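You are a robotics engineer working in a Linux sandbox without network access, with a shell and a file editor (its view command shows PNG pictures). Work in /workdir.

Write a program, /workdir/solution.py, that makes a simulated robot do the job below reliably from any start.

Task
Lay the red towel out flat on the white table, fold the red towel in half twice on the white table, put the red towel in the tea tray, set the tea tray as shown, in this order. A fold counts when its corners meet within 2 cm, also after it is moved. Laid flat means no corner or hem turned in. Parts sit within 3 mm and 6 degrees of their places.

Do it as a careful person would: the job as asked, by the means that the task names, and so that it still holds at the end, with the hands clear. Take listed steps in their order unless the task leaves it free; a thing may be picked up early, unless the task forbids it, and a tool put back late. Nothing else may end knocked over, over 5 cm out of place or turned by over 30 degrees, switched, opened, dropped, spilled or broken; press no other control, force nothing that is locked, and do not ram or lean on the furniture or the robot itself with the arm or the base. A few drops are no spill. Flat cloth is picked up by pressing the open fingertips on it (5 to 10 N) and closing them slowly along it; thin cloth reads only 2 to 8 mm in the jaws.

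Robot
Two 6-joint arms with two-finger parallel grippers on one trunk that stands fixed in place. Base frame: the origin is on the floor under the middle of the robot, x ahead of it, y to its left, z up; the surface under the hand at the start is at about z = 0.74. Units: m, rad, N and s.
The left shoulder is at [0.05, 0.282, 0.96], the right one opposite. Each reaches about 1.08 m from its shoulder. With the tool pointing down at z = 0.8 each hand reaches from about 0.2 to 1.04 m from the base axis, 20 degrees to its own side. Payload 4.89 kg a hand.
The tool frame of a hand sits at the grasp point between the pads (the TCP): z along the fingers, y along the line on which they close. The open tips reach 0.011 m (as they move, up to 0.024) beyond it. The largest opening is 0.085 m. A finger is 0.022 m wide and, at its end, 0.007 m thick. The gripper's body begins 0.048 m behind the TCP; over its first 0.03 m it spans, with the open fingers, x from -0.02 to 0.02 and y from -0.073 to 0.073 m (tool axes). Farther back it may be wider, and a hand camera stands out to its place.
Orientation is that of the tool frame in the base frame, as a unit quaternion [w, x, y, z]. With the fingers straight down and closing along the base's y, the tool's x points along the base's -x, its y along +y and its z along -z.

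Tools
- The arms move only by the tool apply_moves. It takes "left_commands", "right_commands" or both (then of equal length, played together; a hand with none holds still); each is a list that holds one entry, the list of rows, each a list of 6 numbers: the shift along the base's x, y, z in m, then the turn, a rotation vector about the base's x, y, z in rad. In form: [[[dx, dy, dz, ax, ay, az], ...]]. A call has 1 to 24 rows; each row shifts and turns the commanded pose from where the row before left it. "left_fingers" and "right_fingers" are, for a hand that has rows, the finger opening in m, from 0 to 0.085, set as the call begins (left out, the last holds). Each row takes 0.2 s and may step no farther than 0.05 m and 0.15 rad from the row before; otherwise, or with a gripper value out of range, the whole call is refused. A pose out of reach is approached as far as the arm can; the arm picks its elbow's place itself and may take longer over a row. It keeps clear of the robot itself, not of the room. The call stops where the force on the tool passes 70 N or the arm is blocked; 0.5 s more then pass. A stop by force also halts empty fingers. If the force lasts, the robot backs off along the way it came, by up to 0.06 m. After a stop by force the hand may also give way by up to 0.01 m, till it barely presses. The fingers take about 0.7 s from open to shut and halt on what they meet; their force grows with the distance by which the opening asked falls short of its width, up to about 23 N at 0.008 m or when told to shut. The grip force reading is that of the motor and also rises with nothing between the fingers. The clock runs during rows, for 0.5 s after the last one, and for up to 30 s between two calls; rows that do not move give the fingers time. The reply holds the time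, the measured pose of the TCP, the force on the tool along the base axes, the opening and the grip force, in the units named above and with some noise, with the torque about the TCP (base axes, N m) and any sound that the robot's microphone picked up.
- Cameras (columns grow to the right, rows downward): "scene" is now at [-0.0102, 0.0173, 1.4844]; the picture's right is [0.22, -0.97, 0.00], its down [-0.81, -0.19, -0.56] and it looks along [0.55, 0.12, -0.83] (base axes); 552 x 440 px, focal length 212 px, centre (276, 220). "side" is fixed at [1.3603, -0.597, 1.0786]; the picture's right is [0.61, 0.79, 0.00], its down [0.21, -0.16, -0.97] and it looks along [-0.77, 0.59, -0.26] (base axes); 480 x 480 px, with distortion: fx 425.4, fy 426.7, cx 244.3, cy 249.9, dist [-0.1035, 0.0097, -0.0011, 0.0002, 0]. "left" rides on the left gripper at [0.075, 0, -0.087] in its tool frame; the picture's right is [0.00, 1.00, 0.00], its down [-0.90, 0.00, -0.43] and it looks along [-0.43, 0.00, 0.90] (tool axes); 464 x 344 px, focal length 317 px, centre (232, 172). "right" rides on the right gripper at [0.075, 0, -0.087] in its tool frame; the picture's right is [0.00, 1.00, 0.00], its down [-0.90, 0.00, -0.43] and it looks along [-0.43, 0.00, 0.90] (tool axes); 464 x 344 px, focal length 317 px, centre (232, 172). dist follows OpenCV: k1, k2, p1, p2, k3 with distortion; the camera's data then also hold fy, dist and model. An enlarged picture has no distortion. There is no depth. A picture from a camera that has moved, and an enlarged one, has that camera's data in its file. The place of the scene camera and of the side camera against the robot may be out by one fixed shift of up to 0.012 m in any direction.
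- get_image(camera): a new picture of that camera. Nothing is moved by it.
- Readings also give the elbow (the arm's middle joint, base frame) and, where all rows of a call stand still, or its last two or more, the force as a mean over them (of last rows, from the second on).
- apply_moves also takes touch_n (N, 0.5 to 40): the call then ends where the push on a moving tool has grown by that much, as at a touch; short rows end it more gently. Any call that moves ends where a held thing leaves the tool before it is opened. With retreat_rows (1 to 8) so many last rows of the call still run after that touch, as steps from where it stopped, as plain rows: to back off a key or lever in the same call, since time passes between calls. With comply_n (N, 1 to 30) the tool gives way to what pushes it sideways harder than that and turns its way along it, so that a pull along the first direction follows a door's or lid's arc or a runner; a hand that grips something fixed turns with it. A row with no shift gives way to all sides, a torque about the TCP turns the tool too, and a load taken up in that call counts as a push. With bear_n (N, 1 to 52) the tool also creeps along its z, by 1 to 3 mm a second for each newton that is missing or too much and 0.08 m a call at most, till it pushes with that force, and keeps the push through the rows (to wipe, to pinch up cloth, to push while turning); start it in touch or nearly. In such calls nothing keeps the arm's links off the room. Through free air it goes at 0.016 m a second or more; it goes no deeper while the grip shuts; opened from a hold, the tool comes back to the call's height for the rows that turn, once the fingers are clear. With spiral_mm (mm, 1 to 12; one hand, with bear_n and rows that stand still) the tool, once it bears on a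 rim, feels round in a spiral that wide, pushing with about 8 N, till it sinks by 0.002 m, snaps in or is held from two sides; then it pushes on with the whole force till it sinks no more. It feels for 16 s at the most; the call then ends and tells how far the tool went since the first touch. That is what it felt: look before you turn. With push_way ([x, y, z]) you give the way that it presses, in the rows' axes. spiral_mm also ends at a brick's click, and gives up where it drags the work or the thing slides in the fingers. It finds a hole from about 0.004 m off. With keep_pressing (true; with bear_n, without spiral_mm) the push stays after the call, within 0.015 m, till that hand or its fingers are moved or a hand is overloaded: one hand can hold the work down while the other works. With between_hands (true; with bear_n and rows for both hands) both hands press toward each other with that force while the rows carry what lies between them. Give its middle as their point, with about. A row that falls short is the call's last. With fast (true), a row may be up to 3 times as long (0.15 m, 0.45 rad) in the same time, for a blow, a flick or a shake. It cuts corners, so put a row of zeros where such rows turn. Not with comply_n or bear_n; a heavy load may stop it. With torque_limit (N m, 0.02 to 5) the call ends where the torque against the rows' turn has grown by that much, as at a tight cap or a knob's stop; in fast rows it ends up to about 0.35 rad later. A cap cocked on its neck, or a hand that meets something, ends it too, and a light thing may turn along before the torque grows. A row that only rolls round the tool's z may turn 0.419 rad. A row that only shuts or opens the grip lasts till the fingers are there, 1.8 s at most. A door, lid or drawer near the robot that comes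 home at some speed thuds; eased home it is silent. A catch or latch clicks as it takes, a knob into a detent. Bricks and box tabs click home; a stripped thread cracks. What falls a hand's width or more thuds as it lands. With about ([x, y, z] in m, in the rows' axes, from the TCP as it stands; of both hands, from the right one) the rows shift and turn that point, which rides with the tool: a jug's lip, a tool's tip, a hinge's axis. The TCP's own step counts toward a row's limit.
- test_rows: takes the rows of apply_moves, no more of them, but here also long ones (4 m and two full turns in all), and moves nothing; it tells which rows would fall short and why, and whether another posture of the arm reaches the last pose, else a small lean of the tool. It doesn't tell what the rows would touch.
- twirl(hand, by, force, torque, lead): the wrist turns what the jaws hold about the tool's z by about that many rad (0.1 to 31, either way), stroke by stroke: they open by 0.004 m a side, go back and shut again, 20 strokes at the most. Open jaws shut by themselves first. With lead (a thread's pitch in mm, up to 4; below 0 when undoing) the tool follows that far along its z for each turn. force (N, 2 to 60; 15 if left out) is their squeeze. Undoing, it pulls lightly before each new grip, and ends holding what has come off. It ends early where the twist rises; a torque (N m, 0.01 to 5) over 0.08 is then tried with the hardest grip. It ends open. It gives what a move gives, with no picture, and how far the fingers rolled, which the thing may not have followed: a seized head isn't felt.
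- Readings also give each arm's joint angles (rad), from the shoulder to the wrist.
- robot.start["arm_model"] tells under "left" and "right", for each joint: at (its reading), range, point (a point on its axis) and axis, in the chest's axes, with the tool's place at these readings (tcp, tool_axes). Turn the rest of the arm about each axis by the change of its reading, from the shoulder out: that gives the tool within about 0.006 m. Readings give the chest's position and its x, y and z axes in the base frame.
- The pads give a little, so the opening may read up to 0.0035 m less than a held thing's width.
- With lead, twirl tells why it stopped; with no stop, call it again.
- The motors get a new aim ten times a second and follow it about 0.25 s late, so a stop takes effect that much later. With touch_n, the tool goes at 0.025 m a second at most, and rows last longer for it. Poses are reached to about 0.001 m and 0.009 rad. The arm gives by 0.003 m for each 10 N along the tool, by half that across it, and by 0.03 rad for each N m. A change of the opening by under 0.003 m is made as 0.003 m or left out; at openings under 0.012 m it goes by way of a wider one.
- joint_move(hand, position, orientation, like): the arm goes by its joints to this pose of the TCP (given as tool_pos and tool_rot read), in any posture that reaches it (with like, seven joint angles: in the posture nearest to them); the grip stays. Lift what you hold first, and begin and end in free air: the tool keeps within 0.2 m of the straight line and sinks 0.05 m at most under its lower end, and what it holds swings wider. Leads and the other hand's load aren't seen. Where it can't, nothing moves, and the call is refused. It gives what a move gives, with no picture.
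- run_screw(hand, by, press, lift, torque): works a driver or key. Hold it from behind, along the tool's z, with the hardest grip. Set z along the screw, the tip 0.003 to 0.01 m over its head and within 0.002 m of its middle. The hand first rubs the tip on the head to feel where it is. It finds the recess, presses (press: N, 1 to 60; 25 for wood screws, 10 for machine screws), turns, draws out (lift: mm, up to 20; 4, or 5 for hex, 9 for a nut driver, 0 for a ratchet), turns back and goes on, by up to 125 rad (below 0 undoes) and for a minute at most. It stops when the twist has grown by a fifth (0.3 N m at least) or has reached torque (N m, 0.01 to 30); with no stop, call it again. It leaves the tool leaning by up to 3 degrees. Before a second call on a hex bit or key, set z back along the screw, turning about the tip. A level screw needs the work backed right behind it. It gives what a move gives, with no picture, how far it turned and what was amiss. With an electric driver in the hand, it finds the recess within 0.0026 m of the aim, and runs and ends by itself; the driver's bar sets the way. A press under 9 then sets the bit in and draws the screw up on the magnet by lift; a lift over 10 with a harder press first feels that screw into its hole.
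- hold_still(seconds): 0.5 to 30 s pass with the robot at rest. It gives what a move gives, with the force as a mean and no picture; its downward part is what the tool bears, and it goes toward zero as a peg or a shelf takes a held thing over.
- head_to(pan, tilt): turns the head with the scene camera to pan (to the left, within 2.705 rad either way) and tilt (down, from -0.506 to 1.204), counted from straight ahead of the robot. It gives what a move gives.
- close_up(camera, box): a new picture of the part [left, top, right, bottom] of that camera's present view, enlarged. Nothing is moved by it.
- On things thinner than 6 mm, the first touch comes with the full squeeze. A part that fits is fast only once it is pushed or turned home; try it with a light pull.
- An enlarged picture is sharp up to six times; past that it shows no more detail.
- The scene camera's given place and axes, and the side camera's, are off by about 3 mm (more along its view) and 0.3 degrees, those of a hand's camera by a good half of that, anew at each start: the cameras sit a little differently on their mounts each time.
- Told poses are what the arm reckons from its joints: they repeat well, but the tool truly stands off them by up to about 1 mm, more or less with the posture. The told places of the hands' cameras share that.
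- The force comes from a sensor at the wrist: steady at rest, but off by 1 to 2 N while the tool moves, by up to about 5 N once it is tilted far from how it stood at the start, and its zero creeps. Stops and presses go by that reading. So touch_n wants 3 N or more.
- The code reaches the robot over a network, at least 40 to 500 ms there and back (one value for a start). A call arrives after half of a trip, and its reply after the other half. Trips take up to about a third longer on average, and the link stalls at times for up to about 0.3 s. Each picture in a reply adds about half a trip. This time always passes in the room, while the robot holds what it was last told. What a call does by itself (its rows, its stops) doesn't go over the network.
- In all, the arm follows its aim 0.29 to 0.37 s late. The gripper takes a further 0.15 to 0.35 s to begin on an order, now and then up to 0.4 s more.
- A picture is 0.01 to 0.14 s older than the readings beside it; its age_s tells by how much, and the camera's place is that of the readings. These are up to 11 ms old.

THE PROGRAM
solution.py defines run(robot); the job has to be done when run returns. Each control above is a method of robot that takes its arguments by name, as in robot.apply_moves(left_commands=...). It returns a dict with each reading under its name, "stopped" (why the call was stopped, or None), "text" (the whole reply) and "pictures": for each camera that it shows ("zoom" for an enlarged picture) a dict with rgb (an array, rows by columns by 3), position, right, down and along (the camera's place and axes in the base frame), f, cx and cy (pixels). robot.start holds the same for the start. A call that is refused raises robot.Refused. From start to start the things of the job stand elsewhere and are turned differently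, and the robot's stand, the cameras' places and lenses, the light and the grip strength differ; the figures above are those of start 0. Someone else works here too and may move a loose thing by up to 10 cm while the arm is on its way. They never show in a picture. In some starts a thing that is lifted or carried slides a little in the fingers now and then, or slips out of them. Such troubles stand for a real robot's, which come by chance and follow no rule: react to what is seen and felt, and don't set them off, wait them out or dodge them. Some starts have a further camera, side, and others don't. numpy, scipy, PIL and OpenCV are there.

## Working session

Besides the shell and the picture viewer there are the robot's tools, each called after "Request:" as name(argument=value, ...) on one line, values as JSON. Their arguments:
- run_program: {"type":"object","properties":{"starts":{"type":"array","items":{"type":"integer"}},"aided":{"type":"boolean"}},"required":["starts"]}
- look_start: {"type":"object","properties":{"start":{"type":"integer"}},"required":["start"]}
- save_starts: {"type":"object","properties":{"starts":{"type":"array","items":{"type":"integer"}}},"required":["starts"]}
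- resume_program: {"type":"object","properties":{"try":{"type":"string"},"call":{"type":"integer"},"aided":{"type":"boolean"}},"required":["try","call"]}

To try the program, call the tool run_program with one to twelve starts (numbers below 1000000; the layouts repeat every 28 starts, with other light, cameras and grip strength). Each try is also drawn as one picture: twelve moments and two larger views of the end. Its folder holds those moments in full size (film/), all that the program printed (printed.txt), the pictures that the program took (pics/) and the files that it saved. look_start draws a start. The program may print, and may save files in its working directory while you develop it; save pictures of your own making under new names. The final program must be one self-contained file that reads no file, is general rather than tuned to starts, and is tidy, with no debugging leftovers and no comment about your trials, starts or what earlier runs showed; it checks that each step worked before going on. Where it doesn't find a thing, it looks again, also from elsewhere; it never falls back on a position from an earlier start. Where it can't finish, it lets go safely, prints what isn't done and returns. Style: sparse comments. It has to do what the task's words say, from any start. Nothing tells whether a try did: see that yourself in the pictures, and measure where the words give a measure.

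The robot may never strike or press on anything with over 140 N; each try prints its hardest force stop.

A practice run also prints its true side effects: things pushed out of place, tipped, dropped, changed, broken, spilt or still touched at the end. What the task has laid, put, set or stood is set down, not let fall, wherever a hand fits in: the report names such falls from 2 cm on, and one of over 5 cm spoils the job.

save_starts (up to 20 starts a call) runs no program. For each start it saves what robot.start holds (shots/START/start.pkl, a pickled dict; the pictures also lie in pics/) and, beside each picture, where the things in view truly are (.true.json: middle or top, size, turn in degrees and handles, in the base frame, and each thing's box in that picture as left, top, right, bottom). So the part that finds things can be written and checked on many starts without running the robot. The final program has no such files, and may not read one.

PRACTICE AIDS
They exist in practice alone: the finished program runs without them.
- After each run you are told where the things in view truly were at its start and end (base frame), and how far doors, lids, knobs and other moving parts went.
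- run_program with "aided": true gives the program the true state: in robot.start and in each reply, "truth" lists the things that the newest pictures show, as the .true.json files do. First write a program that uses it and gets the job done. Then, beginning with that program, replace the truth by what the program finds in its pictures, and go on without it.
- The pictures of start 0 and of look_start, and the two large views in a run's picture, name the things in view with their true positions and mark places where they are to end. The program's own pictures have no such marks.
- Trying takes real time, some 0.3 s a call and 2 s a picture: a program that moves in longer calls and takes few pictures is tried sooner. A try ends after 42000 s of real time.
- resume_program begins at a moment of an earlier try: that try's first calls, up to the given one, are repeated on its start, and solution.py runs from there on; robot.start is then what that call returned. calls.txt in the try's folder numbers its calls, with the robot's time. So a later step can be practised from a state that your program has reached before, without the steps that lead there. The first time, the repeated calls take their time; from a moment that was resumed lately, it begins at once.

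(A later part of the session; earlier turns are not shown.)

```bash
cd /workdir; for s in 100 101 102 103; do echo == $s; cut -c1-170 runs/108_start$s/log.txt | head -42; done
```

```text
== 100
[   3 c2 t2] < survey O(0.198)  TRUE [[0.955, -0.044, 0.741], [1.036, -0.049, 0.741], [0.87, -0.022, 0.755], [0.772, -0.105, 0.743]] sides [81, 168, 128, 192] top 0.814 o
[   6 c4 t5] < survey O(0.198)  TRUE [[0.955, -0.044, 0.741], [1.036, -0.049, 0.741], [0.87, -0.022, 0.755], [0.772, -0.105, 0.743]] sides [81, 168, 128, 192] top 0.814 o
[   6 c4 t5] > open_out O(0.198)
[ 131 c9 t24] < grab  w 0.0853 0.0076 
[ 291 c16 t40] TIP a off [19, 7, -220] err [5, 18, 15] z [-235, -197, -16, -150]
[ 401 c18 t52] < take_lowest 0.22 w 0.0032 0.0065 
[ 401 c18 t52] > hand_over right left
[ 550 c28 t75] TIP d off [73, 3, -447] err [99, -59, -33] z [24, -28, -446, -414]
[ 652 c36 t95] TIP d off [55, 5, -453] err [80, -57, -39] z [24, -29, -447, -414]
[ 755 c44 t114] TIP d off [111, 22, -432] err [135, -40, -18] z [24, -29, -448, -414]
[ 800 c46 t123] ! take_lowest the hanging tip could not be taken
[ 800 c46 t123] ! open_out the hanging tip could not be taken
[ 800 c46 t123] > let_go
[ 928 c55 t150] < survey O(0.124)  TRUE [[0.604, 0.237, 0.918], [0.601, 0.278, 1.147], [0.611, 0.238, 0.741], [0.67, 0.256, 0.741]] sides [232, 408, 61, 189] top 1.174 op
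[ 928 c55 t150] > open_out O(0.124)
[ 947 c56 t155] ! grab the right hand fell short
[ 947 c56 t155] ! open_out the right hand fell short
[ 981 c60 t162] < survey O(0.121)  TRUE [[0.604, 0.237, 0.918], [0.601, 0.278, 1.147], [0.611, 0.238, 0.741], [0.67, 0.256, 0.741]] sides [232, 408, 61, 189] top 1.174 op
[ 981 c60 t162] > open_out O(0.121)
[1001 c61 t167] ! grab the right hand fell short
[1001 c61 t167] ! open_out the right hand fell short
[1033 c65 t174] < survey O(0.128)  TRUE [[0.604, 0.237, 0.918], [0.601, 0.278, 1.147], [0.611, 0.238, 0.741], [0.67, 0.256, 0.741]] sides [232, 408, 61, 189] top 1.174 op
[1033 c65 t174] > open_out O(0.128)
[1052 c66 t179] ! grab the right hand fell short
[1052 c66 t179] ! open_out the right hand fell short
[1084 c70 t185] < survey O(0.125)  TRUE [[0.603, 0.236, 0.918], [0.6, 0.278, 1.147], [0.611, 0.238, 0.741], [0.67, 0.256, 0.741]] sides [232, 408, 61, 190] top 1.174 open
[1084 c70 t185] > open_out O(0.125)
[1102 c71 t190] ! grab the right hand fell short
[1102 c71 t190] ! open_out the right hand fell short
[1135 c75 t197] < survey O(0.123)  TRUE [[0.604, 0.236, 0.918], [0.601, 0.278, 1.147], [0.611, 0.238, 0.741], [0.67, 0.256, 0.741]] sides [232, 408, 61, 189] top 1.174 op
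[1135 c75 t197] > open_out O(0.123)
[1153 c76 t202] ! grab the right hand fell short
[1153 c76 t202] ! open_out the right hand fell short
[1183 c80 t209] < survey O(0.129)  TRUE [[0.605, 0.236, 0.919], [0.601, 0.277, 1.147], [0.61, 0.237, 0.741], [0.67, 0.256, 0.741]] sides [231, 408, 62, 190] top 1.174 ope
[1183 c80 t209] > open_out O(0.129)
[1202 c81 t213] ! grab the right hand fell short
[1202 c81 t213] ! open_out the right hand fell short
[1233 c85 t220] < survey O(0.127)  TRUE [[0.603, 0.237, 0.918], [0.601, 0.279, 1.147], [0.61, 0.237, 0.741], [0.67, 0.256, 0.741]] sides [232, 408, 62, 190] top 1.174 ope
[1233 c85 t220] > open_out O(0.127)
[1251 c86 t225] ! grab the right hand fell short
[1251 c86 t225] ! open_out the right hand fell short
[1283 c90 t232] < survey O(0.127)  TRUE [[0.604, 0.237, 0.917], [0.601, 0.278, 1.146], [0.61, 0.238, 0.741], [0.67, 0.256, 0.741]] sides [232, 407, 62, 188] top 1.174 ope
== 101
[   3 c2 t2] < survey O(0.200)  TRUE [[0.955, -0.094, 0.741], [1.036, -0.099, 0.741], [0.87, -0.072, 0.755], [0.772, -0.155, 0.743]] sides [81, 168, 128, 192] top 0.814 o
[   5 c4 t4] < survey O(0.200)  TRUE [[0.955, -0.094, 0.741], [1.036, -0.099, 0.741], [0.87, -0.072, 0.755], [0.772, -0.155, 0.743]] sides [81, 168, 128, 192] top 0.814 o
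[   5 c4 t4] > open_out O(0.200)
[ 129 c9 t21] < grab  w 0.0851 0.0067 
[ 281 c16 t34] ! take_lowest the hanging towel is not in sight
[ 281 c16 t34] ! open_out the hanging towel is not in sight
[ 281 c16 t34] > let_go
[ 421 c23 t54] < survey O(0.161)  TRUE [[0.798, -0.104, 0.745], [0.696, -0.057, 0.759], [0.826, -0.132, 0.777], [0.89, -0.167, 0.741]] sides [113, 151, 81, 111] top 0.802
[ 421 c23 t54] > open_out O(0.161)
[ 499 c28 t70] < grab  w 0.0851 0.0088 
[ 618 c35 t84] ! take_lowest the hanging towel is not in sight
[ 618 c35 t84] ! open_out the hanging towel is not in sight
[ 618 c35 t84] > let_go
[ 727 c42 t104] < survey O(0.174)  TRUE [[0.786, -0.069, 0.741], [0.829, -0.165, 0.748], [0.7, -0.036, 0.772], [0.755, -0.07, 0.741]] sides [105, 184, 71, 31] top 0.797 o
[ 727 c42 t104] > open_out O(0.174)
[ 784 c47 t121] < grab  w 0.0851 0.0035 
[ 865 c54 t134] TIP c off [31, -54, -280] err [-15, -7, 8] z [-74, -134, -288, -263]
[ 916 c56 t143] < take_lowest 0.28 w 0.0032 0.0032 
[ 916 c56 t143] > hand_over right left
[1017 c66 t162] TIP b off [22, 14, -458] err [-25, 80, -23] z [-439, -435, 12, 4]
[1054 c68 t170] < take_lowest 0.4578 w 0.0029 0.0029 
[1054 c68 t170] > hand_over left right
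[1155 c78 t190] TIP d off [-41, -7, -446] err [-1, -32, 3] z [-13, -72, -450, -449]
[1189 c80 t197] < take_lowest 0.446 w 0.0032 0.0029 
[1189 c80 t197] > hand_over right left
[1286 c90 t216] TIP a off [-52, 15, -449] err [66, 11, -32] z [-417, -434, 0, 9]
[1314 c92 t222] < take_lowest 0.4487 w 0.0032 0.0029 
[1314 c92 t222] > hand_over left right
[1404 c102 t242] TIP c off [-6, -52, -433] err [-9, -39, 21] z [-19, -94, -454, -457]
[1452 c104 t252] < take_lowest 0.4333 w 0.0045 0.0024 
[1452 c104 t252] > hand_over right left
[1543 c114 t271] TIP b off [-32, -13, -431] err [-20, -14, 5] z [-435, -436, -4, -37]
[1587 c116 t281] < take_lowest 0.4315 w 0.0035 0.0024 
[1587 c116 t281] > hand_over left right
[1630 c119 t290] ! open_out the towel does not hang by a corner
[1630 c119 t290] > let_go
[1697 c127 t313] < survey O(0.296)  TRUE [[0.729, -0.076, 0.748], [0.942, -0.046, 0.766], [0.862, -0.198, 0.741], [0.86, -0.107, 0.741]] sides [215, 173, 91, 134] top 0.8
[1697 c127 t313] > open_out O(0.296)
[1721 c130 t323] CAP
[1721 c130 t323] END
== 102
[   2 c2 t2] < survey O(0.198)  TRUE [[0.955, -0.044, 0.741], [1.036, -0.049, 0.741], [0.87, -0.022, 0.755], [0.772, -0.105, 0.743]] sides [81, 168, 128, 192] top 0.814 o
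[   5 c4 t5] < survey O(0.199)  TRUE [[0.955, -0.044, 0.741], [1.036, -0.049, 0.741], [0.87, -0.022, 0.755], [0.772, -0.105, 0.743]] sides [81, 168, 128, 192] top 0.814 o
[   5 c4 t5] > open_out O(0.199)
[ 112 c9 t23] < grab  w 0.0852 0.0075 
[ 284 c16 t38] ! take_lowest the hanging towel is not in sight
[ 284 c16 t38] ! open_out the hanging towel is not in sight
[ 284 c16 t38] > let_go
[ 432 c23 t60] < survey O(0.158)  TRUE [[0.83, -0.062, 0.741], [0.677, -0.066, 0.741], [0.792, -0.125, 0.766], [0.856, -0.159, 0.741]] sides [153, 131, 76, 100] top 0.81 
[ 433 c23 t60] > open_out O(0.158)
[ 515 c28 t79] < grab  w 0.0852 0.0085 
[ 625 c35 t94] ! take_lowest the hanging towel is not in sight
[ 625 c35 t94] ! open_out the hanging towel is not in sight
[ 625 c35 t94] > let_go
[ 731 c42 t115] < survey O(0.174)  TRUE [[0.867, 0.0, 0.743], [0.794, -0.157, 0.743], [0.751, 0.025, 0.773], [0.77, 0.051, 0.741]] sides [173, 189, 45, 109] top 0.798 ope
[ 731 c42 t115] > open_out O(0.174)
[ 803 c47 t133] < grab  w 0.0852 0.0068 
[ 937 c54 t149] TIP b off [56, 29, -206] err [-39, 14, 8] z [-226, -214, -10, -124]
[1031 c56 t160] < take_lowest 0.2056 w 0.0032 0.0064 
[1031 c56 t160] > hand_over right left
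[1066 c57 t165]    stop: stopped in row 19 (left hand): the held thing left the tool; the commanded pose is now the measured one
[1066 c57 t165] ! hand_over stopped in row 19 (left hand): the held thing left the tool; the commanded pose is now the measured one
[1066 c57 t165] ! open_out stopped in row 19 (left hand): the held thing left the tool; the commanded pose is now the measured one
[1066 c57 t165] > let_go
[1179 c64 t190] < survey O(0.157)  TRUE [[0.806, -0.054, 0.741], [0.871, 0.001, 0.745], [0.735, -0.066, 0.751], [0.805, -0.097, 0.741]] sides [85, 151, 77, 43] top 0.801 
[1179 c64 t190] > open_out O(0.157)
[1254 c69 t208] < grab  w 0.0852 0.0085 
[1362 c76 t223] ! take_lowest the hanging towel is not in sight
[1362 c76 t223] ! open_out the hanging towel is not in sight
[1362 c76 t223] > let_go
[1471 c83 t246] < survey O(0.144)  TRUE [[0.768, 0.006, 0.741], [0.842, -0.065, 0.752], [0.802, -0.013, 0.757], [0.848, -0.003, 0.741]] sides [103, 65, 49, 80] top 0.815 
[1471 c83 t246] > open_out O(0.144)
[1543 c88 t263] < grab  w 0.0852 0.0068 
[1639 c95 t278] ! take_lowest the hanging towel is not in sight
[1639 c95 t278] ! open_out the hanging towel is not in sight
[1639 c95 t278] > let_go
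[1733 c102 t300] < survey O(0.206)  TRUE [[0.889, -0.07, 0.741], [0.986, 0.012, 0.741], [0.728, -0.059, 0.757], [0.738, -0.081, 0.741]] sides [127, 268, 28, 151] top 0.81
[1733 c102 t300] > open_out O(0.206)
[1786 c107 t317] < grab  w 0.0852 0.0040 
[1883 c114 t332] ! take_lowest the hanging towel is not in sight
[1883 c114 t332] ! open_out the hanging towel is not in sight
[1883 c114 t332] > let_go
[1972 c121 t354] < survey O(0.185)  TRUE [[0.926, 0.028, 0.743], [0.826, -0.003, 0.743], [0.818, -0.083, 0.784], [0.924, -0.098, 0.744]] sides [104, 90, 114, 126] top 0.8
== 103
[   2 c2 t2] < survey O(0.194)  TRUE [[0.955, -0.044, 0.741], [1.036, -0.049, 0.741], [0.87, -0.022, 0.755], [0.772, -0.105, 0.743]] sides [81, 168, 128, 192] top 0.814 o
[   5 c4 t4] < survey O(0.195)  TRUE [[0.955, -0.044, 0.741], [1.036, -0.049, 0.741], [0.87, -0.022, 0.755], [0.772, -0.105, 0.743]] sides [81, 168, 128, 192] top 0.814 o
[   5 c4 t4] > open_out O(0.195)
[ 116 c9 t21] < grab  w 0.0853 0.0061 
[ 255 c16 t34] ! take_lowest the hanging towel is not in sight
[ 255 c16 t34] ! open_out the hanging towel is not in sight
[ 255 c16 t34] > let_go
[ 361 c23 t53] < survey O(0.162)  TRUE [[0.824, 0.002, 0.741], [0.731, -0.068, 0.741], [0.818, -0.085, 0.754], [0.894, -0.11, 0.741]] sides [116, 89, 81, 132] top 0.804 o
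[ 361 c23 t53] > open_out O(0.162)
[ 448 c28 t70] < grab  w 0.0853 0.0085 
[ 551 c35 t82] ! take_lowest the hanging towel is not in sight
[ 551 c35 t82] ! open_out the hanging towel is not in sight
[ 551 c35 t82] > let_go
[ 649 c42 t102] < survey O(0.179)  TRUE [[0.871, -0.021, 0.742], [0.769, -0.097, 0.741], [0.717, 0.043, 0.768], [0.787, 0.022, 0.741]] sides [127, 151, 77, 94] top 0.798 
[ 649 c42 t102] > open_out O(0.179)
[ 729 c47 t118] < grab  w 0.0853 0.0095 
[ 823 c54 t131] TIP a off [4, -5, -217] err [8, 36, -2] z [-215, -206, 3, -94]
[ 875 c56 t139] < take_lowest 0.217 w 0.0037 0.0088 
[ 875 c56 t139] > hand_over right left
[ 973 c66 t158] TIP c off [7, -45, -472] err [57, -45, 18] z [7, -159, -490, -442]
[1002 c68 t166] < take_lowest 0.4718 w 0.0031 0.0020 
[1002 c68 t166] > lay_diagonal -1
[1039 c70 t173] < stretch 0.4784 w 0.0031 0.0020 
[1079 c72 t182] < lay_diagonal [0.73, 0.151]  
[1091 c74 t184] < left_view O(0.346)  TRUE [[0.707, 0.136, 0.742], [0.79, 0.054, 0.741], [0.734, -0.334, 0.733], [0.826, -0.247, 0.757]] sides [116, 392, 128, 401] top 0.
[1091 c74 t184] < best_hem {l:C(0.808,0.053 in-2.75 a120 s-1), r:C(0.730,-0.343 in1.57 a0 s1)}  
[1091 c74 t184] LAY far
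[1104 c76 t187] > pinch {l:[0.772, 0.046, 0.742, -1.944, 0.0, 0.0]} 0.042 8
[1162 c80 t199] < pinch [left] w 0.0031 0.0020 
[1202 c82 t205] < stretch 0.4021 w 0.0031 0.0020 
[1259 c88 t219] < survey O(0.351)  TRUE [[0.942, 0.238, 0.742], [0.998, 0.191, 0.741], [0.987, -0.221, 0.741], [0.9, -0.127, 0.741]] sides [73, 412, 128, 367] top 0.782 o
[1261 c88 t219] < best_hem {l:C(0.912,0.221 in-0.16 a72 s1), r:C(1.008,-0.225 in2.06 a98 s-1)}  
[1261 c88 t219] LAY over
[1268 c92 t227] > pinch {l:[0.946, 0.219, 0.742, -1.919, 0.154, 0.423], r:[0.987, -0.184, 0.742, 2.975, 0.197, -0.033]} 0.042 8
[1315 c96 t240] < pinch [left, right] w 0.0044 0.0065 
[1346 c98 t246] < stretch 0.3945 w 0.0044 0.0048 
[1411 c104 t261] < survey O(0.341)  TRUE [[0.986, 0.212, 0.744], [0.941, 0.154, 0.752], [0.974, -0.265, 0.741], [0.904, -0.19, 0.741]] sides [73, 420, 102, 410] top 0.785
[1411 c104 t261] > open_out O(0.341)
[1468 c109 t281] < grab  w 0.0853 0.0024 
[1528 c116 t293] TIP b off [21, -29, -352] err [8, 7, -20] z [-366, -332, -111, -186]
[1563 c118 t301] < take_lowest 0.3522 w 0.0017 0.0024 
[1563 c118 t301] > hand_over right left
```

```bash
cd /workdir && ls runs/108_start100/pics | grep png | head -40; cat om.sh; sed -n 1,60p runs/108_start100/calls.txt | cut -c1-110
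```

```text
000_left.png
000_right.png
000_scene.png
000_side.png
002_right.png
005_right.png
017_left.png
020_left.png
022_left.png
034_right.png
036_right.png
039_right.png
044_right.png
047_right.png
049_right.png
055_right.png
057_right.png
060_right.png
072_right.png
074_right.png
078_right.png
080_right.png
084_right.png
086_right.png
090_right.png
092_right.png
096_right.png
098_right.png
102_right.png
104_right.png
108_right.png
110_right.png
114_right.png
116_right.png
120_right.png
122_right.png
126_right.png
128_right.png
131_right.png
134_right.png
#!/bin/bash
# om.sh cols files... : montage of small outline drawings
python3 - "$@" <<'PY'
import sys,cv2,numpy as np,re
cols=int(sys.argv[1]); ims=[]
for f in sys.argv[2:]:
    im=cv2.imread(f)
    if im.shape[0]>260: s=250/im.shape[0]; im=cv2.resize(im,None,fx=s,fy=s,interpolation=cv2.INTER_AREA)
    b=np.zeros((250,336,3),np.uint8); im=im[:250,:336]; b[:im.shape[0],:im.shape[1]]=im
    cv2.putText(b,re.sub(r'runs/|pics/|start|\.png','',f),(3,244),0,0.45,(0,255,255),1); ims.append(b)
while len(ims)%cols: ims.append(np.zeros_like(ims[0]))
cv2.imwrite('v/m1.png',np.vstack([np.hstack(ims[i:i+cols]) for i in range(0,len(ims),cols)]))
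PY
1 2.6 s apply_moves
2 3.0 s get_image
3 5.4 s apply_moves
4 6.0 s get_image
5 10.5 s apply_moves
6 16.0 s apply_moves
7 18.0 s apply_moves
8 22.0 s apply_moves
9 24.9 s apply_moves
10 30.4 s apply_moves
11 33.9 s apply_moves
12 34.2 s get_image
13 37.4 s apply_moves
14 37.9 s get_image
15 40.4 s apply_moves
16 40.8 s get_image
17 45.4 s apply_moves
18 52.3 s apply_moves
19 57.2 s apply_moves
20 59.9 s apply_moves
21 62.1 s apply_moves
22 63.6 s apply_moves
23 68.5 s apply_moves
24 69.0 s get_image
25 72.3 s apply_moves
26 72.8 s get_image
27 75.3 s apply_moves
28 75.7 s get_image
29 80.0 s apply_moves
30 86.1 s apply_moves
31 89.0 s apply_moves
32 89.4 s get_image
33 92.5 s apply_moves
34 92.8 s get_image
35 95.3 s apply_moves
36 95.7 s get_image
37 100.0 s apply_moves
38 105.0 s apply_moves
39 107.9 s apply_moves
40 108.3 s get_image
41 111.5 s apply_moves
42 111.9 s get_image
43 114.4 s apply_moves
44 114.8 s get_image
45 119.6 s apply_moves
46 123.7 s apply_moves
47 128.4 s apply_moves
48 134.3 s apply_moves
49 136.5 s apply_moves
50 139.1 s apply_moves
51 145.0 s apply_moves
52 146.6 s apply_moves
53 147.0 s get_image
54 150.5 s apply_moves
55 150.9 s get_image
56 155.4 s apply_moves
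57 158.9 s apply_moves
58 159.4 s get_image
59 162.8 s apply_moves
60 163.3 s get_image
```

View /workdir/runs/108_start100/film.png

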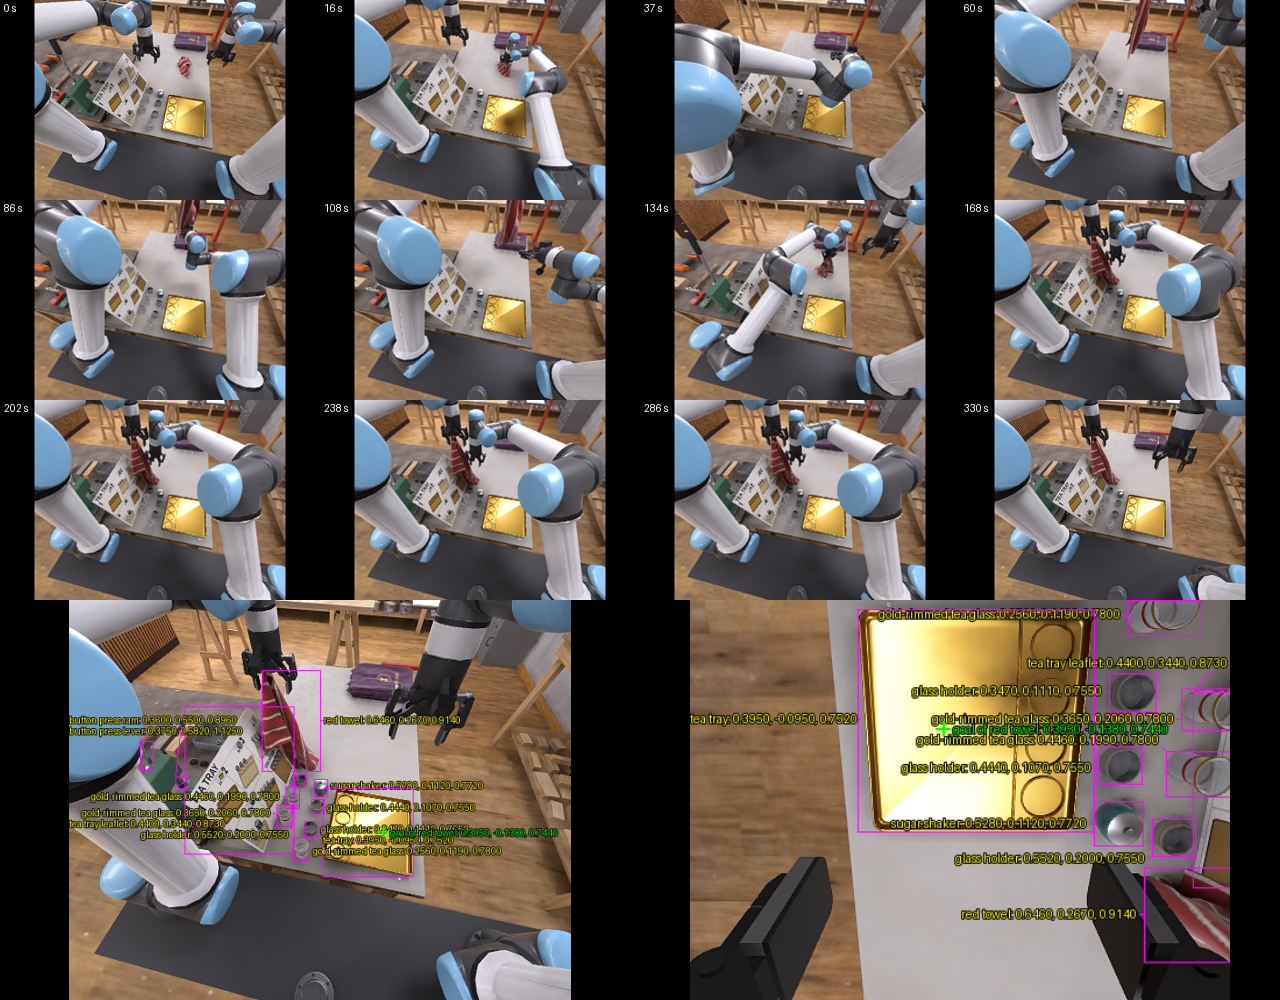

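```bash
cd /workdir && ./om.sh 3 runs/108_start100/pics/0{17,20,22}_left.png runs/108_start100/pics/0{34,36,39}_right.png $(ls runs/108_start103/pics/*right.png | sed -n 6,8p); cat dev/wl.py; python3 dev/wl.py '104*' | cut -c1-200
```

```text
import sys,re,glob
for d in sorted(glob.glob('runs/'+sys.argv[1])):
    out=[]
    for l in open(d+'/log.txt'):
        m=re.search(r'< pinch \[(.*)\] w ([\d.]+) ([\d.]+)',l)
        if m: out.append('/'.join('%d'%round(float(x)*1e4) if float(x)<0.02 else '-' for x in m.groups()[1:]))
        m=re.search(r'< stretch ([\d.]+)',l)
        if m: out.append('s%d'%(float(m[1])*1000))
        m=re.search(r'< survey O\(([\d.]+)\)',l)
        if m: out.append('=%d|'%(float(m[1])*100))
        m=re.search(r'LAY (\w)|> (o)pen_out|> lay_(d)iag|> (b)rush|(FOLD)|> (l)et_go',l)
        if m: out.append({'o':'OPEN'}.get(m[2]) or next(g for g in m.groups() if g).upper())
    print(d[-3:],' '.join(out).replace('| ','|'))
225 =20|=20|OPEN -/23 23/23 D s453 F 23/23 s417 =98|N 23/23 s416 =106|20/27 FOLD FOLD
226 =19|=19|OPEN -/23 21/23 D s433 F 23/23 s424 =95|N 23/27 s423 =105|23/23 FOLD FOLD
227 =19|=19|OPEN -/24 27/24 D s452 F 24/24 s415 =96|N 24/24 s422 =105|24/24 FOLD FOLD
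228 =19|=19|OPEN -/24 31/24 D s440 F 29/24 s416 =94|N 29/24 s416 =104|19/29 FOLD FOLD
229 =19|=19|OPEN -/23 21/23 D s451 F 23/23 s417 =94|B =95|O 23/27 s401 =88|N 21/27 s410 =101|B =102|21/23 FOLD FOLD
230 =20|=20|OPEN -/24 24/24 D s425 F 27/24 s422 =94|O 20/27 s408 =87|N 20/24 s413 =102|B =103|24/24 FOLD =49|OPEN -/27 32/24 D s390 F 24/24 s424 =102|B =102|N 24/24 s413 =105|O 24/27 s414 =91|N 20/24 
231 =18|=19|OPEN -/24 29/24 D s426 F 29/24 s417 =95|O 29/24 s423 =91|N 24/29 s414 =98|O 33/29 s410 =88|N 24/29 s417 =103|20/29 FOLD =52|OPEN -/48 =43|O 33/64 s388 =31|OPEN -/35 35/29 D s396 F 59/24 s4
232 =20|=20|OPEN -/23 31/23 D s442 O 59/23 s425 =61|O 101/27 s424 =84|N 20/23 s416 =102|B =103|23/23 FOLD FOLD
234 =20|=20|OPEN -/23 27/23 D s452 F 23/23 s413 =98|N 23/23 s422 =106|B =106|23/23 FOLD FOLD
235 =19|=19|OPEN -/26 32/26 D s443 F 29/26 s423 =95|N 19/26 s422 =105|19/29 FOLD FOLD
236 =19|=19|OPEN -/24 19/24 D s435 F 24/24 s423 =94|N 24/29 s412 =103|B =99|19/24 FOLD =50|OPEN -/36 40/29 D s392 F 32/29 s423 =43|O 24/29 s405 =86|B =86|N 24/24 s411 =101|29/24 FOLD FOLD
237 =20|=20|OPEN -/25 21/25 D s452 F 32/25 s389 =92|N 29/29 s416 =107|25/25 FOLD FOLD
```

View /workdir/v/m1.png

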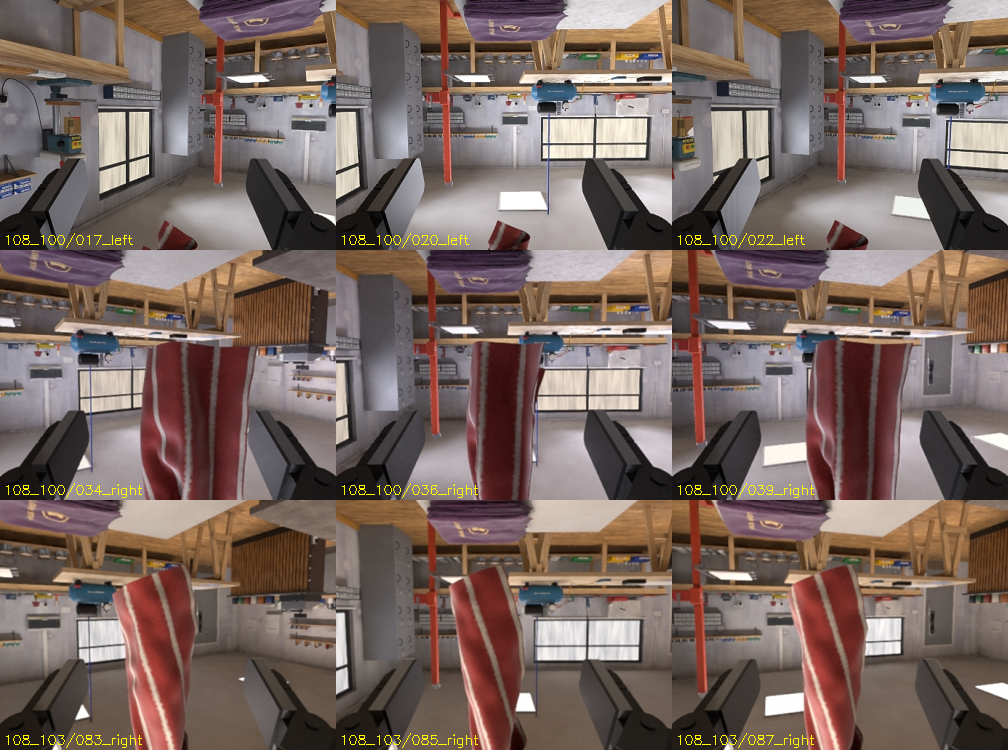

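```bash
cd /workdir && for s in 225 229 230 231 232 234 236; do echo == $s; grep -E "ST |brush|LAY|FOLD|SETTL|IN |left_view" runs/104_start$s/log.txt | head -14 | sed -E 's/^\[ *[0-9]+ (c[0-9]+) t[0-9]+\]/\1/; s/sides \[[0-9, ]*\] top.*//' | cut -c1-190; done
```

```text
== 225
c14 < left_view O(0.380)  TRUE [[0.751, -0.079, 0.741], [0.781, 0.092, 0.741], [0.705, -0.325, 0.758], [0.772, -0.294, 0.997]] 
c26 < left_view O(0.529)  TRUE [[0.933, 0.057, 0.741], [0.722, 0.167, 0.741], [0.899, -0.19, 0.744], [0.731, -0.325, 0.732]] 
c26 LAY far
c43 ST [269, 452, 315, 454] [1, 3, 6, 4] in [0, 2, 1, 0] z [1, 1, 1, 1] d [286, 432, 307, 456] G
c43 LAY near
c65 ST [317, 453, 311, 459] [1, 3, 2, 2] in [0, 2, 1, 0] z [1, 6, 1, 1] d [314, 449, 312, 458] FLAT
c80 FOLD1 at [0.735, -0.266] sides [157.0, 459.0, 154.0, 456.0] dents [1.0, 3.0, 4.0, 1.0] top 0.752 D 451 459 3 7 456 454 (888,190,2) (886,193,1) (887,-266,1) (887,-261,7)
c100 FOLD2 at [0.742, -0.255] sides [153.0, 226.0, 162.0, 226.0] dents [2.0, 0.0, 2.0, 1.0] top 0.755 D 5 8 2 3 6 7 (893,-25,2) (892,-23,1) (892,-29,7) (891,-30,4)
c133 IN at [0.285, -0.213] sides [226.0, 153.0, 230.0, 154.0] dents [1.0, 0.0, 3.0, 7.0] top 0.758 D 2 5 3 2 4 4 (286,-58,6) (289,-59,5) (287,-58,10) (286,-59,8)
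== 229
c14 < left_view O(0.276)  TRUE [[0.839, -0.028, 0.741], [0.753, 0.01, 0.741], [0.773, -0.3, 0.752], [0.755, -0.287, 0.973]] 
c19 < left_view O(0.333)  TRUE [[0.818, -0.072, 0.756], [0.739, 0.055, 0.744], [0.724, -0.292, 0.751], [0.742, -0.297, 0.978]] 
c31 < left_view O(0.495)  TRUE [[0.903, 0.054, 0.741], [0.688, 0.141, 0.753], [0.912, -0.175, 0.743], [0.728, -0.313, 0.734]] 
c31 LAY far
c48 ST [259, 448, 302, 448] [2, 1, 3, 18] in [0, 19, 0, 7] z [1, 1, 1, 1] d [242, 428, 284, 436] b
c48 > brush O(0.937) 3
c58 ST [259, 449, 304, 450] [1, 2, 3, 21] in [0, 18, 1, 14] z [1, 1, 1, 1] d [242, 429, 281, 434] b
c58 LAY over
c76 ST [272, 450, 241, 455] [4, 1, 2, 2] in [0, 0, 21, 0] z [1, 2, 2, 2] d [238, 439, 205, 450] G
c76 LAY near
c98 ST [314, 449, 313, 453] [3, 2, 11, 2] in [0, 0, 5, 1] z [1, 1, 17, 4] d [313, 442, 300, 453] G
c98 > brush O(1.050) 2
c108 ST [314, 450, 314, 452] [3, 2, 4, 1] in [0, 0, 2, 0] z [1, 1, 13, 4] d [313, 449, 307, 454] FLAT
c123 FOLD1 at [0.737, -0.256] sides [152.0, 452.0, 151.0, 454.0] dents [4.0, 3.0, 4.0, 5.0] top 0.756 D 454 451 11 3 455 450 (883,196,5) (882,192,16) (887,-259,3) (884,-258,2)
== 230
c14 < left_view O(0.334)  TRUE [[0.818, -0.088, 0.741], [0.77, -0.048, 0.743], [0.792, -0.324, 0.754], [0.769, -0.345, 0.987]] 
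c19 < left_view O(0.353)  TRUE [[0.839, -0.112, 0.752], [0.751, 0.0, 0.743], [0.727, -0.355, 0.751], [0.744, -0.357, 0.983]] 
c24 < left_view O(0.302)  TRUE [[0.762, -0.121, 0.742], [0.822, 0.024, 0.741], [0.717, -0.338, 0.749], [0.713, -0.337, 0.981]] 
c29 < left_view O(0.429)  TRUE [[0.776, -0.145, 0.741], [0.739, -0.022, 0.752], [0.721, -0.337, 0.749], [0.726, -0.352, 0.981]] 
c41 < left_view O(0.482)  TRUE [[0.874, 0.054, 0.741], [0.714, 0.136, 0.755], [0.923, -0.219, 0.745], [0.741, -0.35, 0.742]] 
c41 LAY far
c58 ST [269, 448, 298, 450] [1, 5, 5, 26] in [0, 3, 0, 18] z [1, 7, 1, 4] d [280, 422, 277, 423] b
c58 LAY over
c76 ST [270, 450, 246, 455] [5, 1, 16, 5] in [0, 0, 17, 2] z [1, 2, 7, 6] d [237, 421, 216, 445] G
c76 LAY near
c99 ST [317, 450, 313, 455] [1, 3, 18, 4] in [0, 0, 9, 2] z [1, 1, 18, 8] d [313, 431, 292, 454] G
c99 > brush O(1.057) 2
c109 ST [316, 452, 314, 454] [1, 1, 12, 2] in [0, 0, 5, 2] z [1, 1, 19, 8] d [312, 441, 301, 454] G
c124 FOLD1 at [0.742, -0.314] sides [153.0, 456.0, 149.0, 456.0] dents [1.0, 4.0, 13.0, 7.0] top 0.762 D 456 439 28 3 458 437 (875,142,1) (875,123,22) (888,-316,2) (885,-314,1)
== 231
c14 < left_view O(0.320)  TRUE [[0.772, -0.025, 0.741], [0.88, 0.029, 0.746], [0.709, -0.327, 0.757], [0.759, -0.294, 0.977]] 
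c26 < left_view O(0.498)  TRUE [[0.918, 0.09, 0.742], [0.684, 0.187, 0.741], [0.901, -0.16, 0.752], [0.743, -0.289, 0.745]] 
c26 LAY far
c43 ST [268, 452, 313, 452] [6, 5, 9, 9] in [1, 0, 1, 0] z [1, 7, 1, 2] d [281, 426, 304, 453] b
c43 LAY over
c61 ST [279, 451, 274, 458] [7, 3, 2, 3] in [0, 1, 0, 0] z [1, 3, 6, 7] d [252, 457, 245, 447] G
c61 LAY near
c83 ST [317, 456, 301, 454] [3, 2, 2, 7] in [0, 0, 1, 1] z [1, 1, 1, 14] d [316, 456, 304, 448] G
c83 LAY over
c101 ST [272, 451, 255, 457] [3, 3, 4, 3] in [2, 6, 3, 0] z [1, 3, 16, 1] d [238, 446, 208, 456] G
c101 LAY near
c123 ST [316, 454, 315, 458] [3, 2, 3, 2] in [1, 0, 1, 0] z [1, 3, 1, 1] d [316, 452, 311, 459] FLAT
c138 FOLD1 at [0.731, -0.261] sides [155.0, 460.0, 154.0, 456.0] dents [1.0, 1.0, 9.0, 12.0] top 0.758 D 454 459 5 9 461 452 (882,198,2) (887,196,1) (886,-263,1) (889,-256,6)
c151 LAY over
== 232
c14 < left_view O(0.361)  TRUE [[0.816, -0.062, 0.741], [0.762, 0.033, 0.742], [0.736, -0.308, 0.753], [0.771, -0.289, 0.992]] 
c19 < left_view O(0.426)  TRUE [[0.776, -0.084, 0.741], [0.771, 0.07, 0.744], [0.706, -0.293, 0.752], [0.748, -0.304, 0.991]] 
c31 < left_view O(0.373)  TRUE [[0.792, 0.103, 0.746], [0.669, 0.085, 0.744], [0.865, -0.126, 0.743], [0.728, -0.307, 0.736]] 
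c31 LAY over
c45 LAY over
c63 ST [278, 439, 227, 458] [6, 2, 15, 4] in [3, 0, 5, 1] z [3, 1, 3, 4] d [241, 446, 166, 452] G
c63 LAY near
c85 ST [322, 454, 308, 449] [2, 3, 11, 3] in [2, 0, 0, 1] z [4, 1, 4, 7] d [314, 454, 303, 455] G
c85 > brush O(1.055) 2
c95 ST [320, 456, 311, 455] [1, 1, 3, 2] in [2, 0, 0, 2] z [4, 2, 1, 7] d [314, 456, 312, 456] FLAT
c110 FOLD1 at [0.733, -0.258] sides [157.0, 459.0, 151.0, 455.0] dents [1.0, 3.0, 6.0, 1.0] top 0.753 D 458 456 6 4 461 453 (886,200,1) (888,195,5) (887,-261,4) (886,-258,1)
c137 FOLD2 at [0.739, -0.242] sides [157.0, 232.0, 152.0, 225.0] dents [1.0, 2.0, 3.0, 1.0] top 0.765 D 8 6 5 6 3 7 (895,-20,1) (898,-25,2) (897,-19,3) (898,-22,9)
c155 SETTLED at [0.741, -0.302] sides [156.0, 234.0, 155.0, 232.0] dents [0.0, 1.0, 2.0, 1.0] top 0.761 D 16 6 19 9 18 10 (890,-85,1) (879,-69,1) (885,-67,1) (885,-72,9)
c188 IN at [0.289, -0.207] sides [231.0, 154.0, 231.0, 159.0] dents [4.0, 0.0, 1.0, 2.0] top 0.766 D 12 9 12 7 12 10 (307,-53,5) (298,-62,5) (295,-53,5) (297,-54,12)
== 234
c14 < left_view O(0.320)  TRUE [[0.76, -0.084, 0.741], [0.76, 0.085, 0.741], [0.696, -0.31, 0.759], [0.754, -0.294, 0.977]] 
c26 < left_view O(0.524)  TRUE [[0.947, 0.056, 0.741], [0.709, 0.18, 0.741], [0.899, -0.182, 0.742], [0.716, -0.311, 0.732]] 
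c26 LAY far
c43 ST [278, 445, 316, 451] [2, 11, 9, 3] in [1, 0, 0, 0] z [1, 1, 1, 1] d [276, 430, 306, 455] G
c43 LAY near
c65 ST [314, 447, 310, 457] [2, 8, 1, 1] in [1, 0, 0, 0] z [1, 15, 1, 1] d [310, 442, 313, 458] G
c65 > brush O(1.049) 1
c75 ST [313, 448, 311, 456] [2, 4, 1, 1] in [1, 1, 0, 0] z [1, 12, 1, 1] d [312, 445, 313, 458] FLAT
c90 FOLD1 at [0.733, -0.259] sides [155.0, 456.0, 154.0, 451.0] dents [2.0, 3.0, 6.0, 1.0] top 0.754 D 448 459 3 15 456 451 (888,195,2) (886,198,1) (886,-261,1) (886,-253,14)
c110 FOLD2 at [0.746, -0.252] sides [149.0, 225.0, 163.0, 225.0] dents [3.0, 2.0, 2.0, 3.0] top 0.755 D 4 7 3 4 5 7 (893,-28,2) (891,-25,1) (892,-29,7) (892,-32,4)
c128 SETTLED at [0.739, -0.298] sides [156.0, 228.0, 170.0, 230.0] dents [6.0, 2.0, 5.0, 8.0] top 0.76 D 8 16 4 8 15 10 (891,-72,2) (889,-76,1) (903,-80,8) (899,-76,2)
c161 IN at [0.291, -0.203] sides [228.0, 152.0, 228.0, 154.0] dents [1.0, 1.0, 3.0, 3.0] top 0.776 D 6 13 7 2 7 12 (299,-56,6) (305,-60,5) (297,-50,10) (299,-50,8)
== 236
c14 < left_view O(0.363)  TRUE [[0.763, -0.099, 0.741], [0.849, 0.017, 0.741], [0.713, -0.377, 0.757], [0.755, -0.342, 0.975]] 
c26 < left_view O(0.445)  TRUE [[0.886, 0.035, 0.741], [0.688, 0.136, 0.741], [0.904, -0.21, 0.741], [0.744, -0.348, 0.742]] 
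c26 LAY far
c43 ST [262, 448, 297, 444] [4, 3, 4, 5] in [0, 10, 0, 0] z [1, 1, 1, 1] d [260, 420, 304, 454] G
c43 LAY near
c66 ST [316, 450, 307, 453] [3, 15, 1, 3] in [1, 3, 0, 0] z [1, 22, 1, 1] d [301, 437, 313, 456] G
c66 > brush O(1.042) 1
c76 ST [306, 442, 305, 448] [1, 2, 2, 3] in [1, 0, 0, 0] z [1, 14, 1, 1] d [305, 442, 311, 452] FLAT
c91 FOLD1 at [0.735, -0.304] sides [153.0, 460.0, 154.0, 443.0] dents [6.0, 3.0, 12.0, 6.0] top 0.76 D 450 458 17 20 462 446 (873,147,3) (890,143,1) (885,-315,1) (885,-303,17)
c103 < left_view O(0.342)  TRUE [[0.812, -0.085, 0.741], [0.785, -0.064, 0.743], [0.796, -0.352, 0.897], [0.783, -0.336, 0.904]] 
c108 < left_view O(0.315)  TRUE [[0.835, -0.1, 0.741], [0.795, -0.069, 0.742], [0.747, -0.383, 0.891], [0.737, -0.356, 0.899]] 
c113 < left_view O(0.354)  TRUE [[0.825, -0.091, 0.741], [0.799, -0.076, 0.743], [0.792, -0.362, 0.891], [0.792, -0.335, 0.903]] 
c118 < left_view O(0.301)  TRUE [[0.731, -0.104, 0.747], [0.772, -0.05, 0.741], [0.697, -0.356, 0.838], [0.77, -0.342, 0.899]] 
c130 < left_view O(0.338)  TRUE [[0.704, 0.09, 0.746], [0.752, 0.112, 0.741], [0.846, -0.245, 0.741], [0.826, -0.285, 0.751]] 
```

```bash
cd /workdir && cat dev/hk.py | head -30; for s in 225 226 229 234 236 237; do ls runs/104_start$s/pics | grep png | sed -n 5,18p | tr '\n' ' '; echo; grep -E "pinch|TRUE" runs/104_start$s/log.txt | sed -n 3p | cut -c1-150; done
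```

```text
# hook history per physical corner
import sys,re,glob,numpy as np
for d in sorted(glob.glob('runs/'+sys.argv[1])):
    out=[]; c=None
    for l in open(d+'/log.txt'):
        m=re.search(r'TRUE (\[\[.*\]\])',l)
        if m: c=np.array(eval(m[1]))
        m=re.search(r'LAY (\w)|> (o)pen_out|> (b)rush \S+ (\d)|(FOLD\d)',l)
        if m: out.append('OPEN' if m[2] else 'B'+m[4] if m[3] else (m[1] or m[5]).upper())
        m=re.search(r'ST (\[.*?\]) (\[.*?\]) in (\[.*?\]) z (\[.*?\])',l)
        if m:
            dents,z=eval(m[2]),eval(m[4])
            o=np.argsort(np.arctan2(*(c[:,:2]-c[:,:2].mean(0)).T[::-1]))
            ks=range(4) if 'N' in out[-1:] or out[-1][0]=='B' else (0,3)
            out.append('('+' '.join('%s%d/%d'%('abcd'[o[k]],dents[k],z[k]) if dents[k]>=8 or z[k]>8 else 'abcd'[o[k]] for k in ks)+')')
    print(d[-3:],' '.join(out))
002_right.png 004_right.png 007_right.png 018_left.png 020_left.png 034_left.png 037_left.png 054_right.png 056_left.png 057_right.png 060_left.png 061_right.png 081_right.png 084_left.png 
[   9 c6 t8] > pinch {r:[0.795, -0.076, 0.742, -0.102, -0.0, 0.0]} 0.042 8
002_right.png 004_right.png 007_right.png 018_left.png 025_left.png 032_left.png 034_left.png 048_left.png 051_left.png 067_right.png 069_left.png 070_right.png 073_left.png 074_right.png 
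[   7 c6 t8] > pinch {r:[0.793, -0.121, 0.742, -0.081, -0.0, 0.0]} 0.042 8
002_right.png 004_right.png 007_right.png 018_left.png 025_left.png 027_left.png 041_left.png 044_left.png 060_right.png 063_left.png 064_right.png 073_right.png 075_left.png 076_right.png 
[   7 c6 t7] > pinch {r:[0.796, -0.071, 0.742, -0.032, -0.0, 0.0]} 0.042 8
002_right.png 004_right.png 007_right.png 018_left.png 020_left.png 035_left.png 037_left.png 055_right.png 057_left.png 058_right.png 061_left.png 062_right.png 083_right.png 086_left.png 
[   8 c6 t8] > pinch {r:[0.795, -0.073, 0.742, -0.074, -0.0, 0.0]} 0.042 8
002_right.png 005_right.png 007_right.png 019_left.png 021_left.png 036_left.png 038_left.png 056_right.png 058_left.png 059_right.png 062_left.png 063_right.png 085_right.png 088_left.png 
[   9 c6 t9] > pinch {r:[0.797, -0.123, 0.742, -0.09, -0.0, 0.0]} 0.042 8
002_right.png 004_right.png 007_right.png 018_left.png 020_left.png 033_left.png 036_left.png 052_right.png 054_left.png 055_right.png 058_left.png 059_right.png 080_right.png 083_left.png 
[   8 c6 t7] > pinch {r:[0.793, -0.075, 0.742, -0.061, -0.0, 0.0]} 0.042 8
```

```bash
cd /workdir && python3 dev/hk.py '10[1-4]*' | cut -c1-150; ./om.sh 3 runs/104_start225/pics/{007,057}_right.png runs/104_start229/pics/064_right.png runs/104_start234/pics/058_right.png runs/104_start236/pics/059_right.png runs/104_start237/pics/055_right.png
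```

```text
199 OPEN F (c b8/1) B3 (c d a8/1 b8/1) N (c d10/19 a b) B1 (c d1/10 a b) FOLD1 FOLD2
201 OPEN F (c b) N (c d a b) FOLD1 FOLD2
204 OPEN F (c b) N (c d2/9 a b) FOLD1 FOLD2
211 OPEN F (c b) N (c d a b) FOLD1 FOLD2
212 OPEN F (c b3/11) N (c d3/10 a b) FOLD1 FOLD2
216 OPEN F (c b22/1) B3 (c d a b24/1) O (d a) N (d c b17/20 a) B2 (d c13/1 b2/19 a) O (c b19/1) B3 (c d a2/27 b16/1) O (d a) N (d c b11/15 a) B2 (d c 
217 OPEN F (c b9/1) B3 (c d a b8/1) N (c d8/19 a b) B1 (c d3/13 a b) FOLD1 FOLD2
219 OPEN F (c b) N (c d a b) FOLD1 FOLD2
220 OPEN F (c b) N (c d a b) FOLD1 FOLD2
221 OPEN F (c b24/1) B3 (c d a b24/1) O (d a) N (d c b13/20 a) B2 (d c9/2 b35/5 a) OPEN O (c b) N (c d a b21/1) B3 (c d a b21/1) O (d a) N
223 OPEN F (c b) N (c d7/18 a b) FOLD1 FOLD2
224 OPEN F (c b8/1) B3 (c d a b) N (c d a b) FOLD1 FOLD2
199 OPEN F (c b9/1) B3 (c d a b8/1) N (c d5/15 a b)
200 OPEN F (c b) N (c d a b)
201 OPEN F (c b8/1) B3 (c d a b8/1) N (c d6/15 a b)
207 OPEN F (c b) N (c d a b)
211 OPEN F (c b) N (c d10/23 a b) B1 (c d1/14 a b)
212 OPEN F (c b) N (c d3/11 a b)
213 OPEN F (c b) N (c d6/18 a b)
216 OPEN F (c b) N (c d2/9 a b)
217 OPEN F (c b10/1) O (d8/1 a) B0 (d c b a) N (d c b a11/1) O (c b) N (c d a b)
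220 OPEN F (c b) N (c d4/15 a b)
221 OPEN F (c8/1 b) O (d a) N (d c b11/1 a) O (c b) N (c d a b)
224 OPEN F (c b) N (c d a b)Traceback (most recent call last):
  File "/workdir/dev/hk.py", line 5, in <module>
    for l in open(d+'/log.txt'):
             ~~~~^^^^^^^^^^^^^^
FileNotFoundError: [Errno 2] No such file or directory: 'runs/103_start37/log.txt'
```

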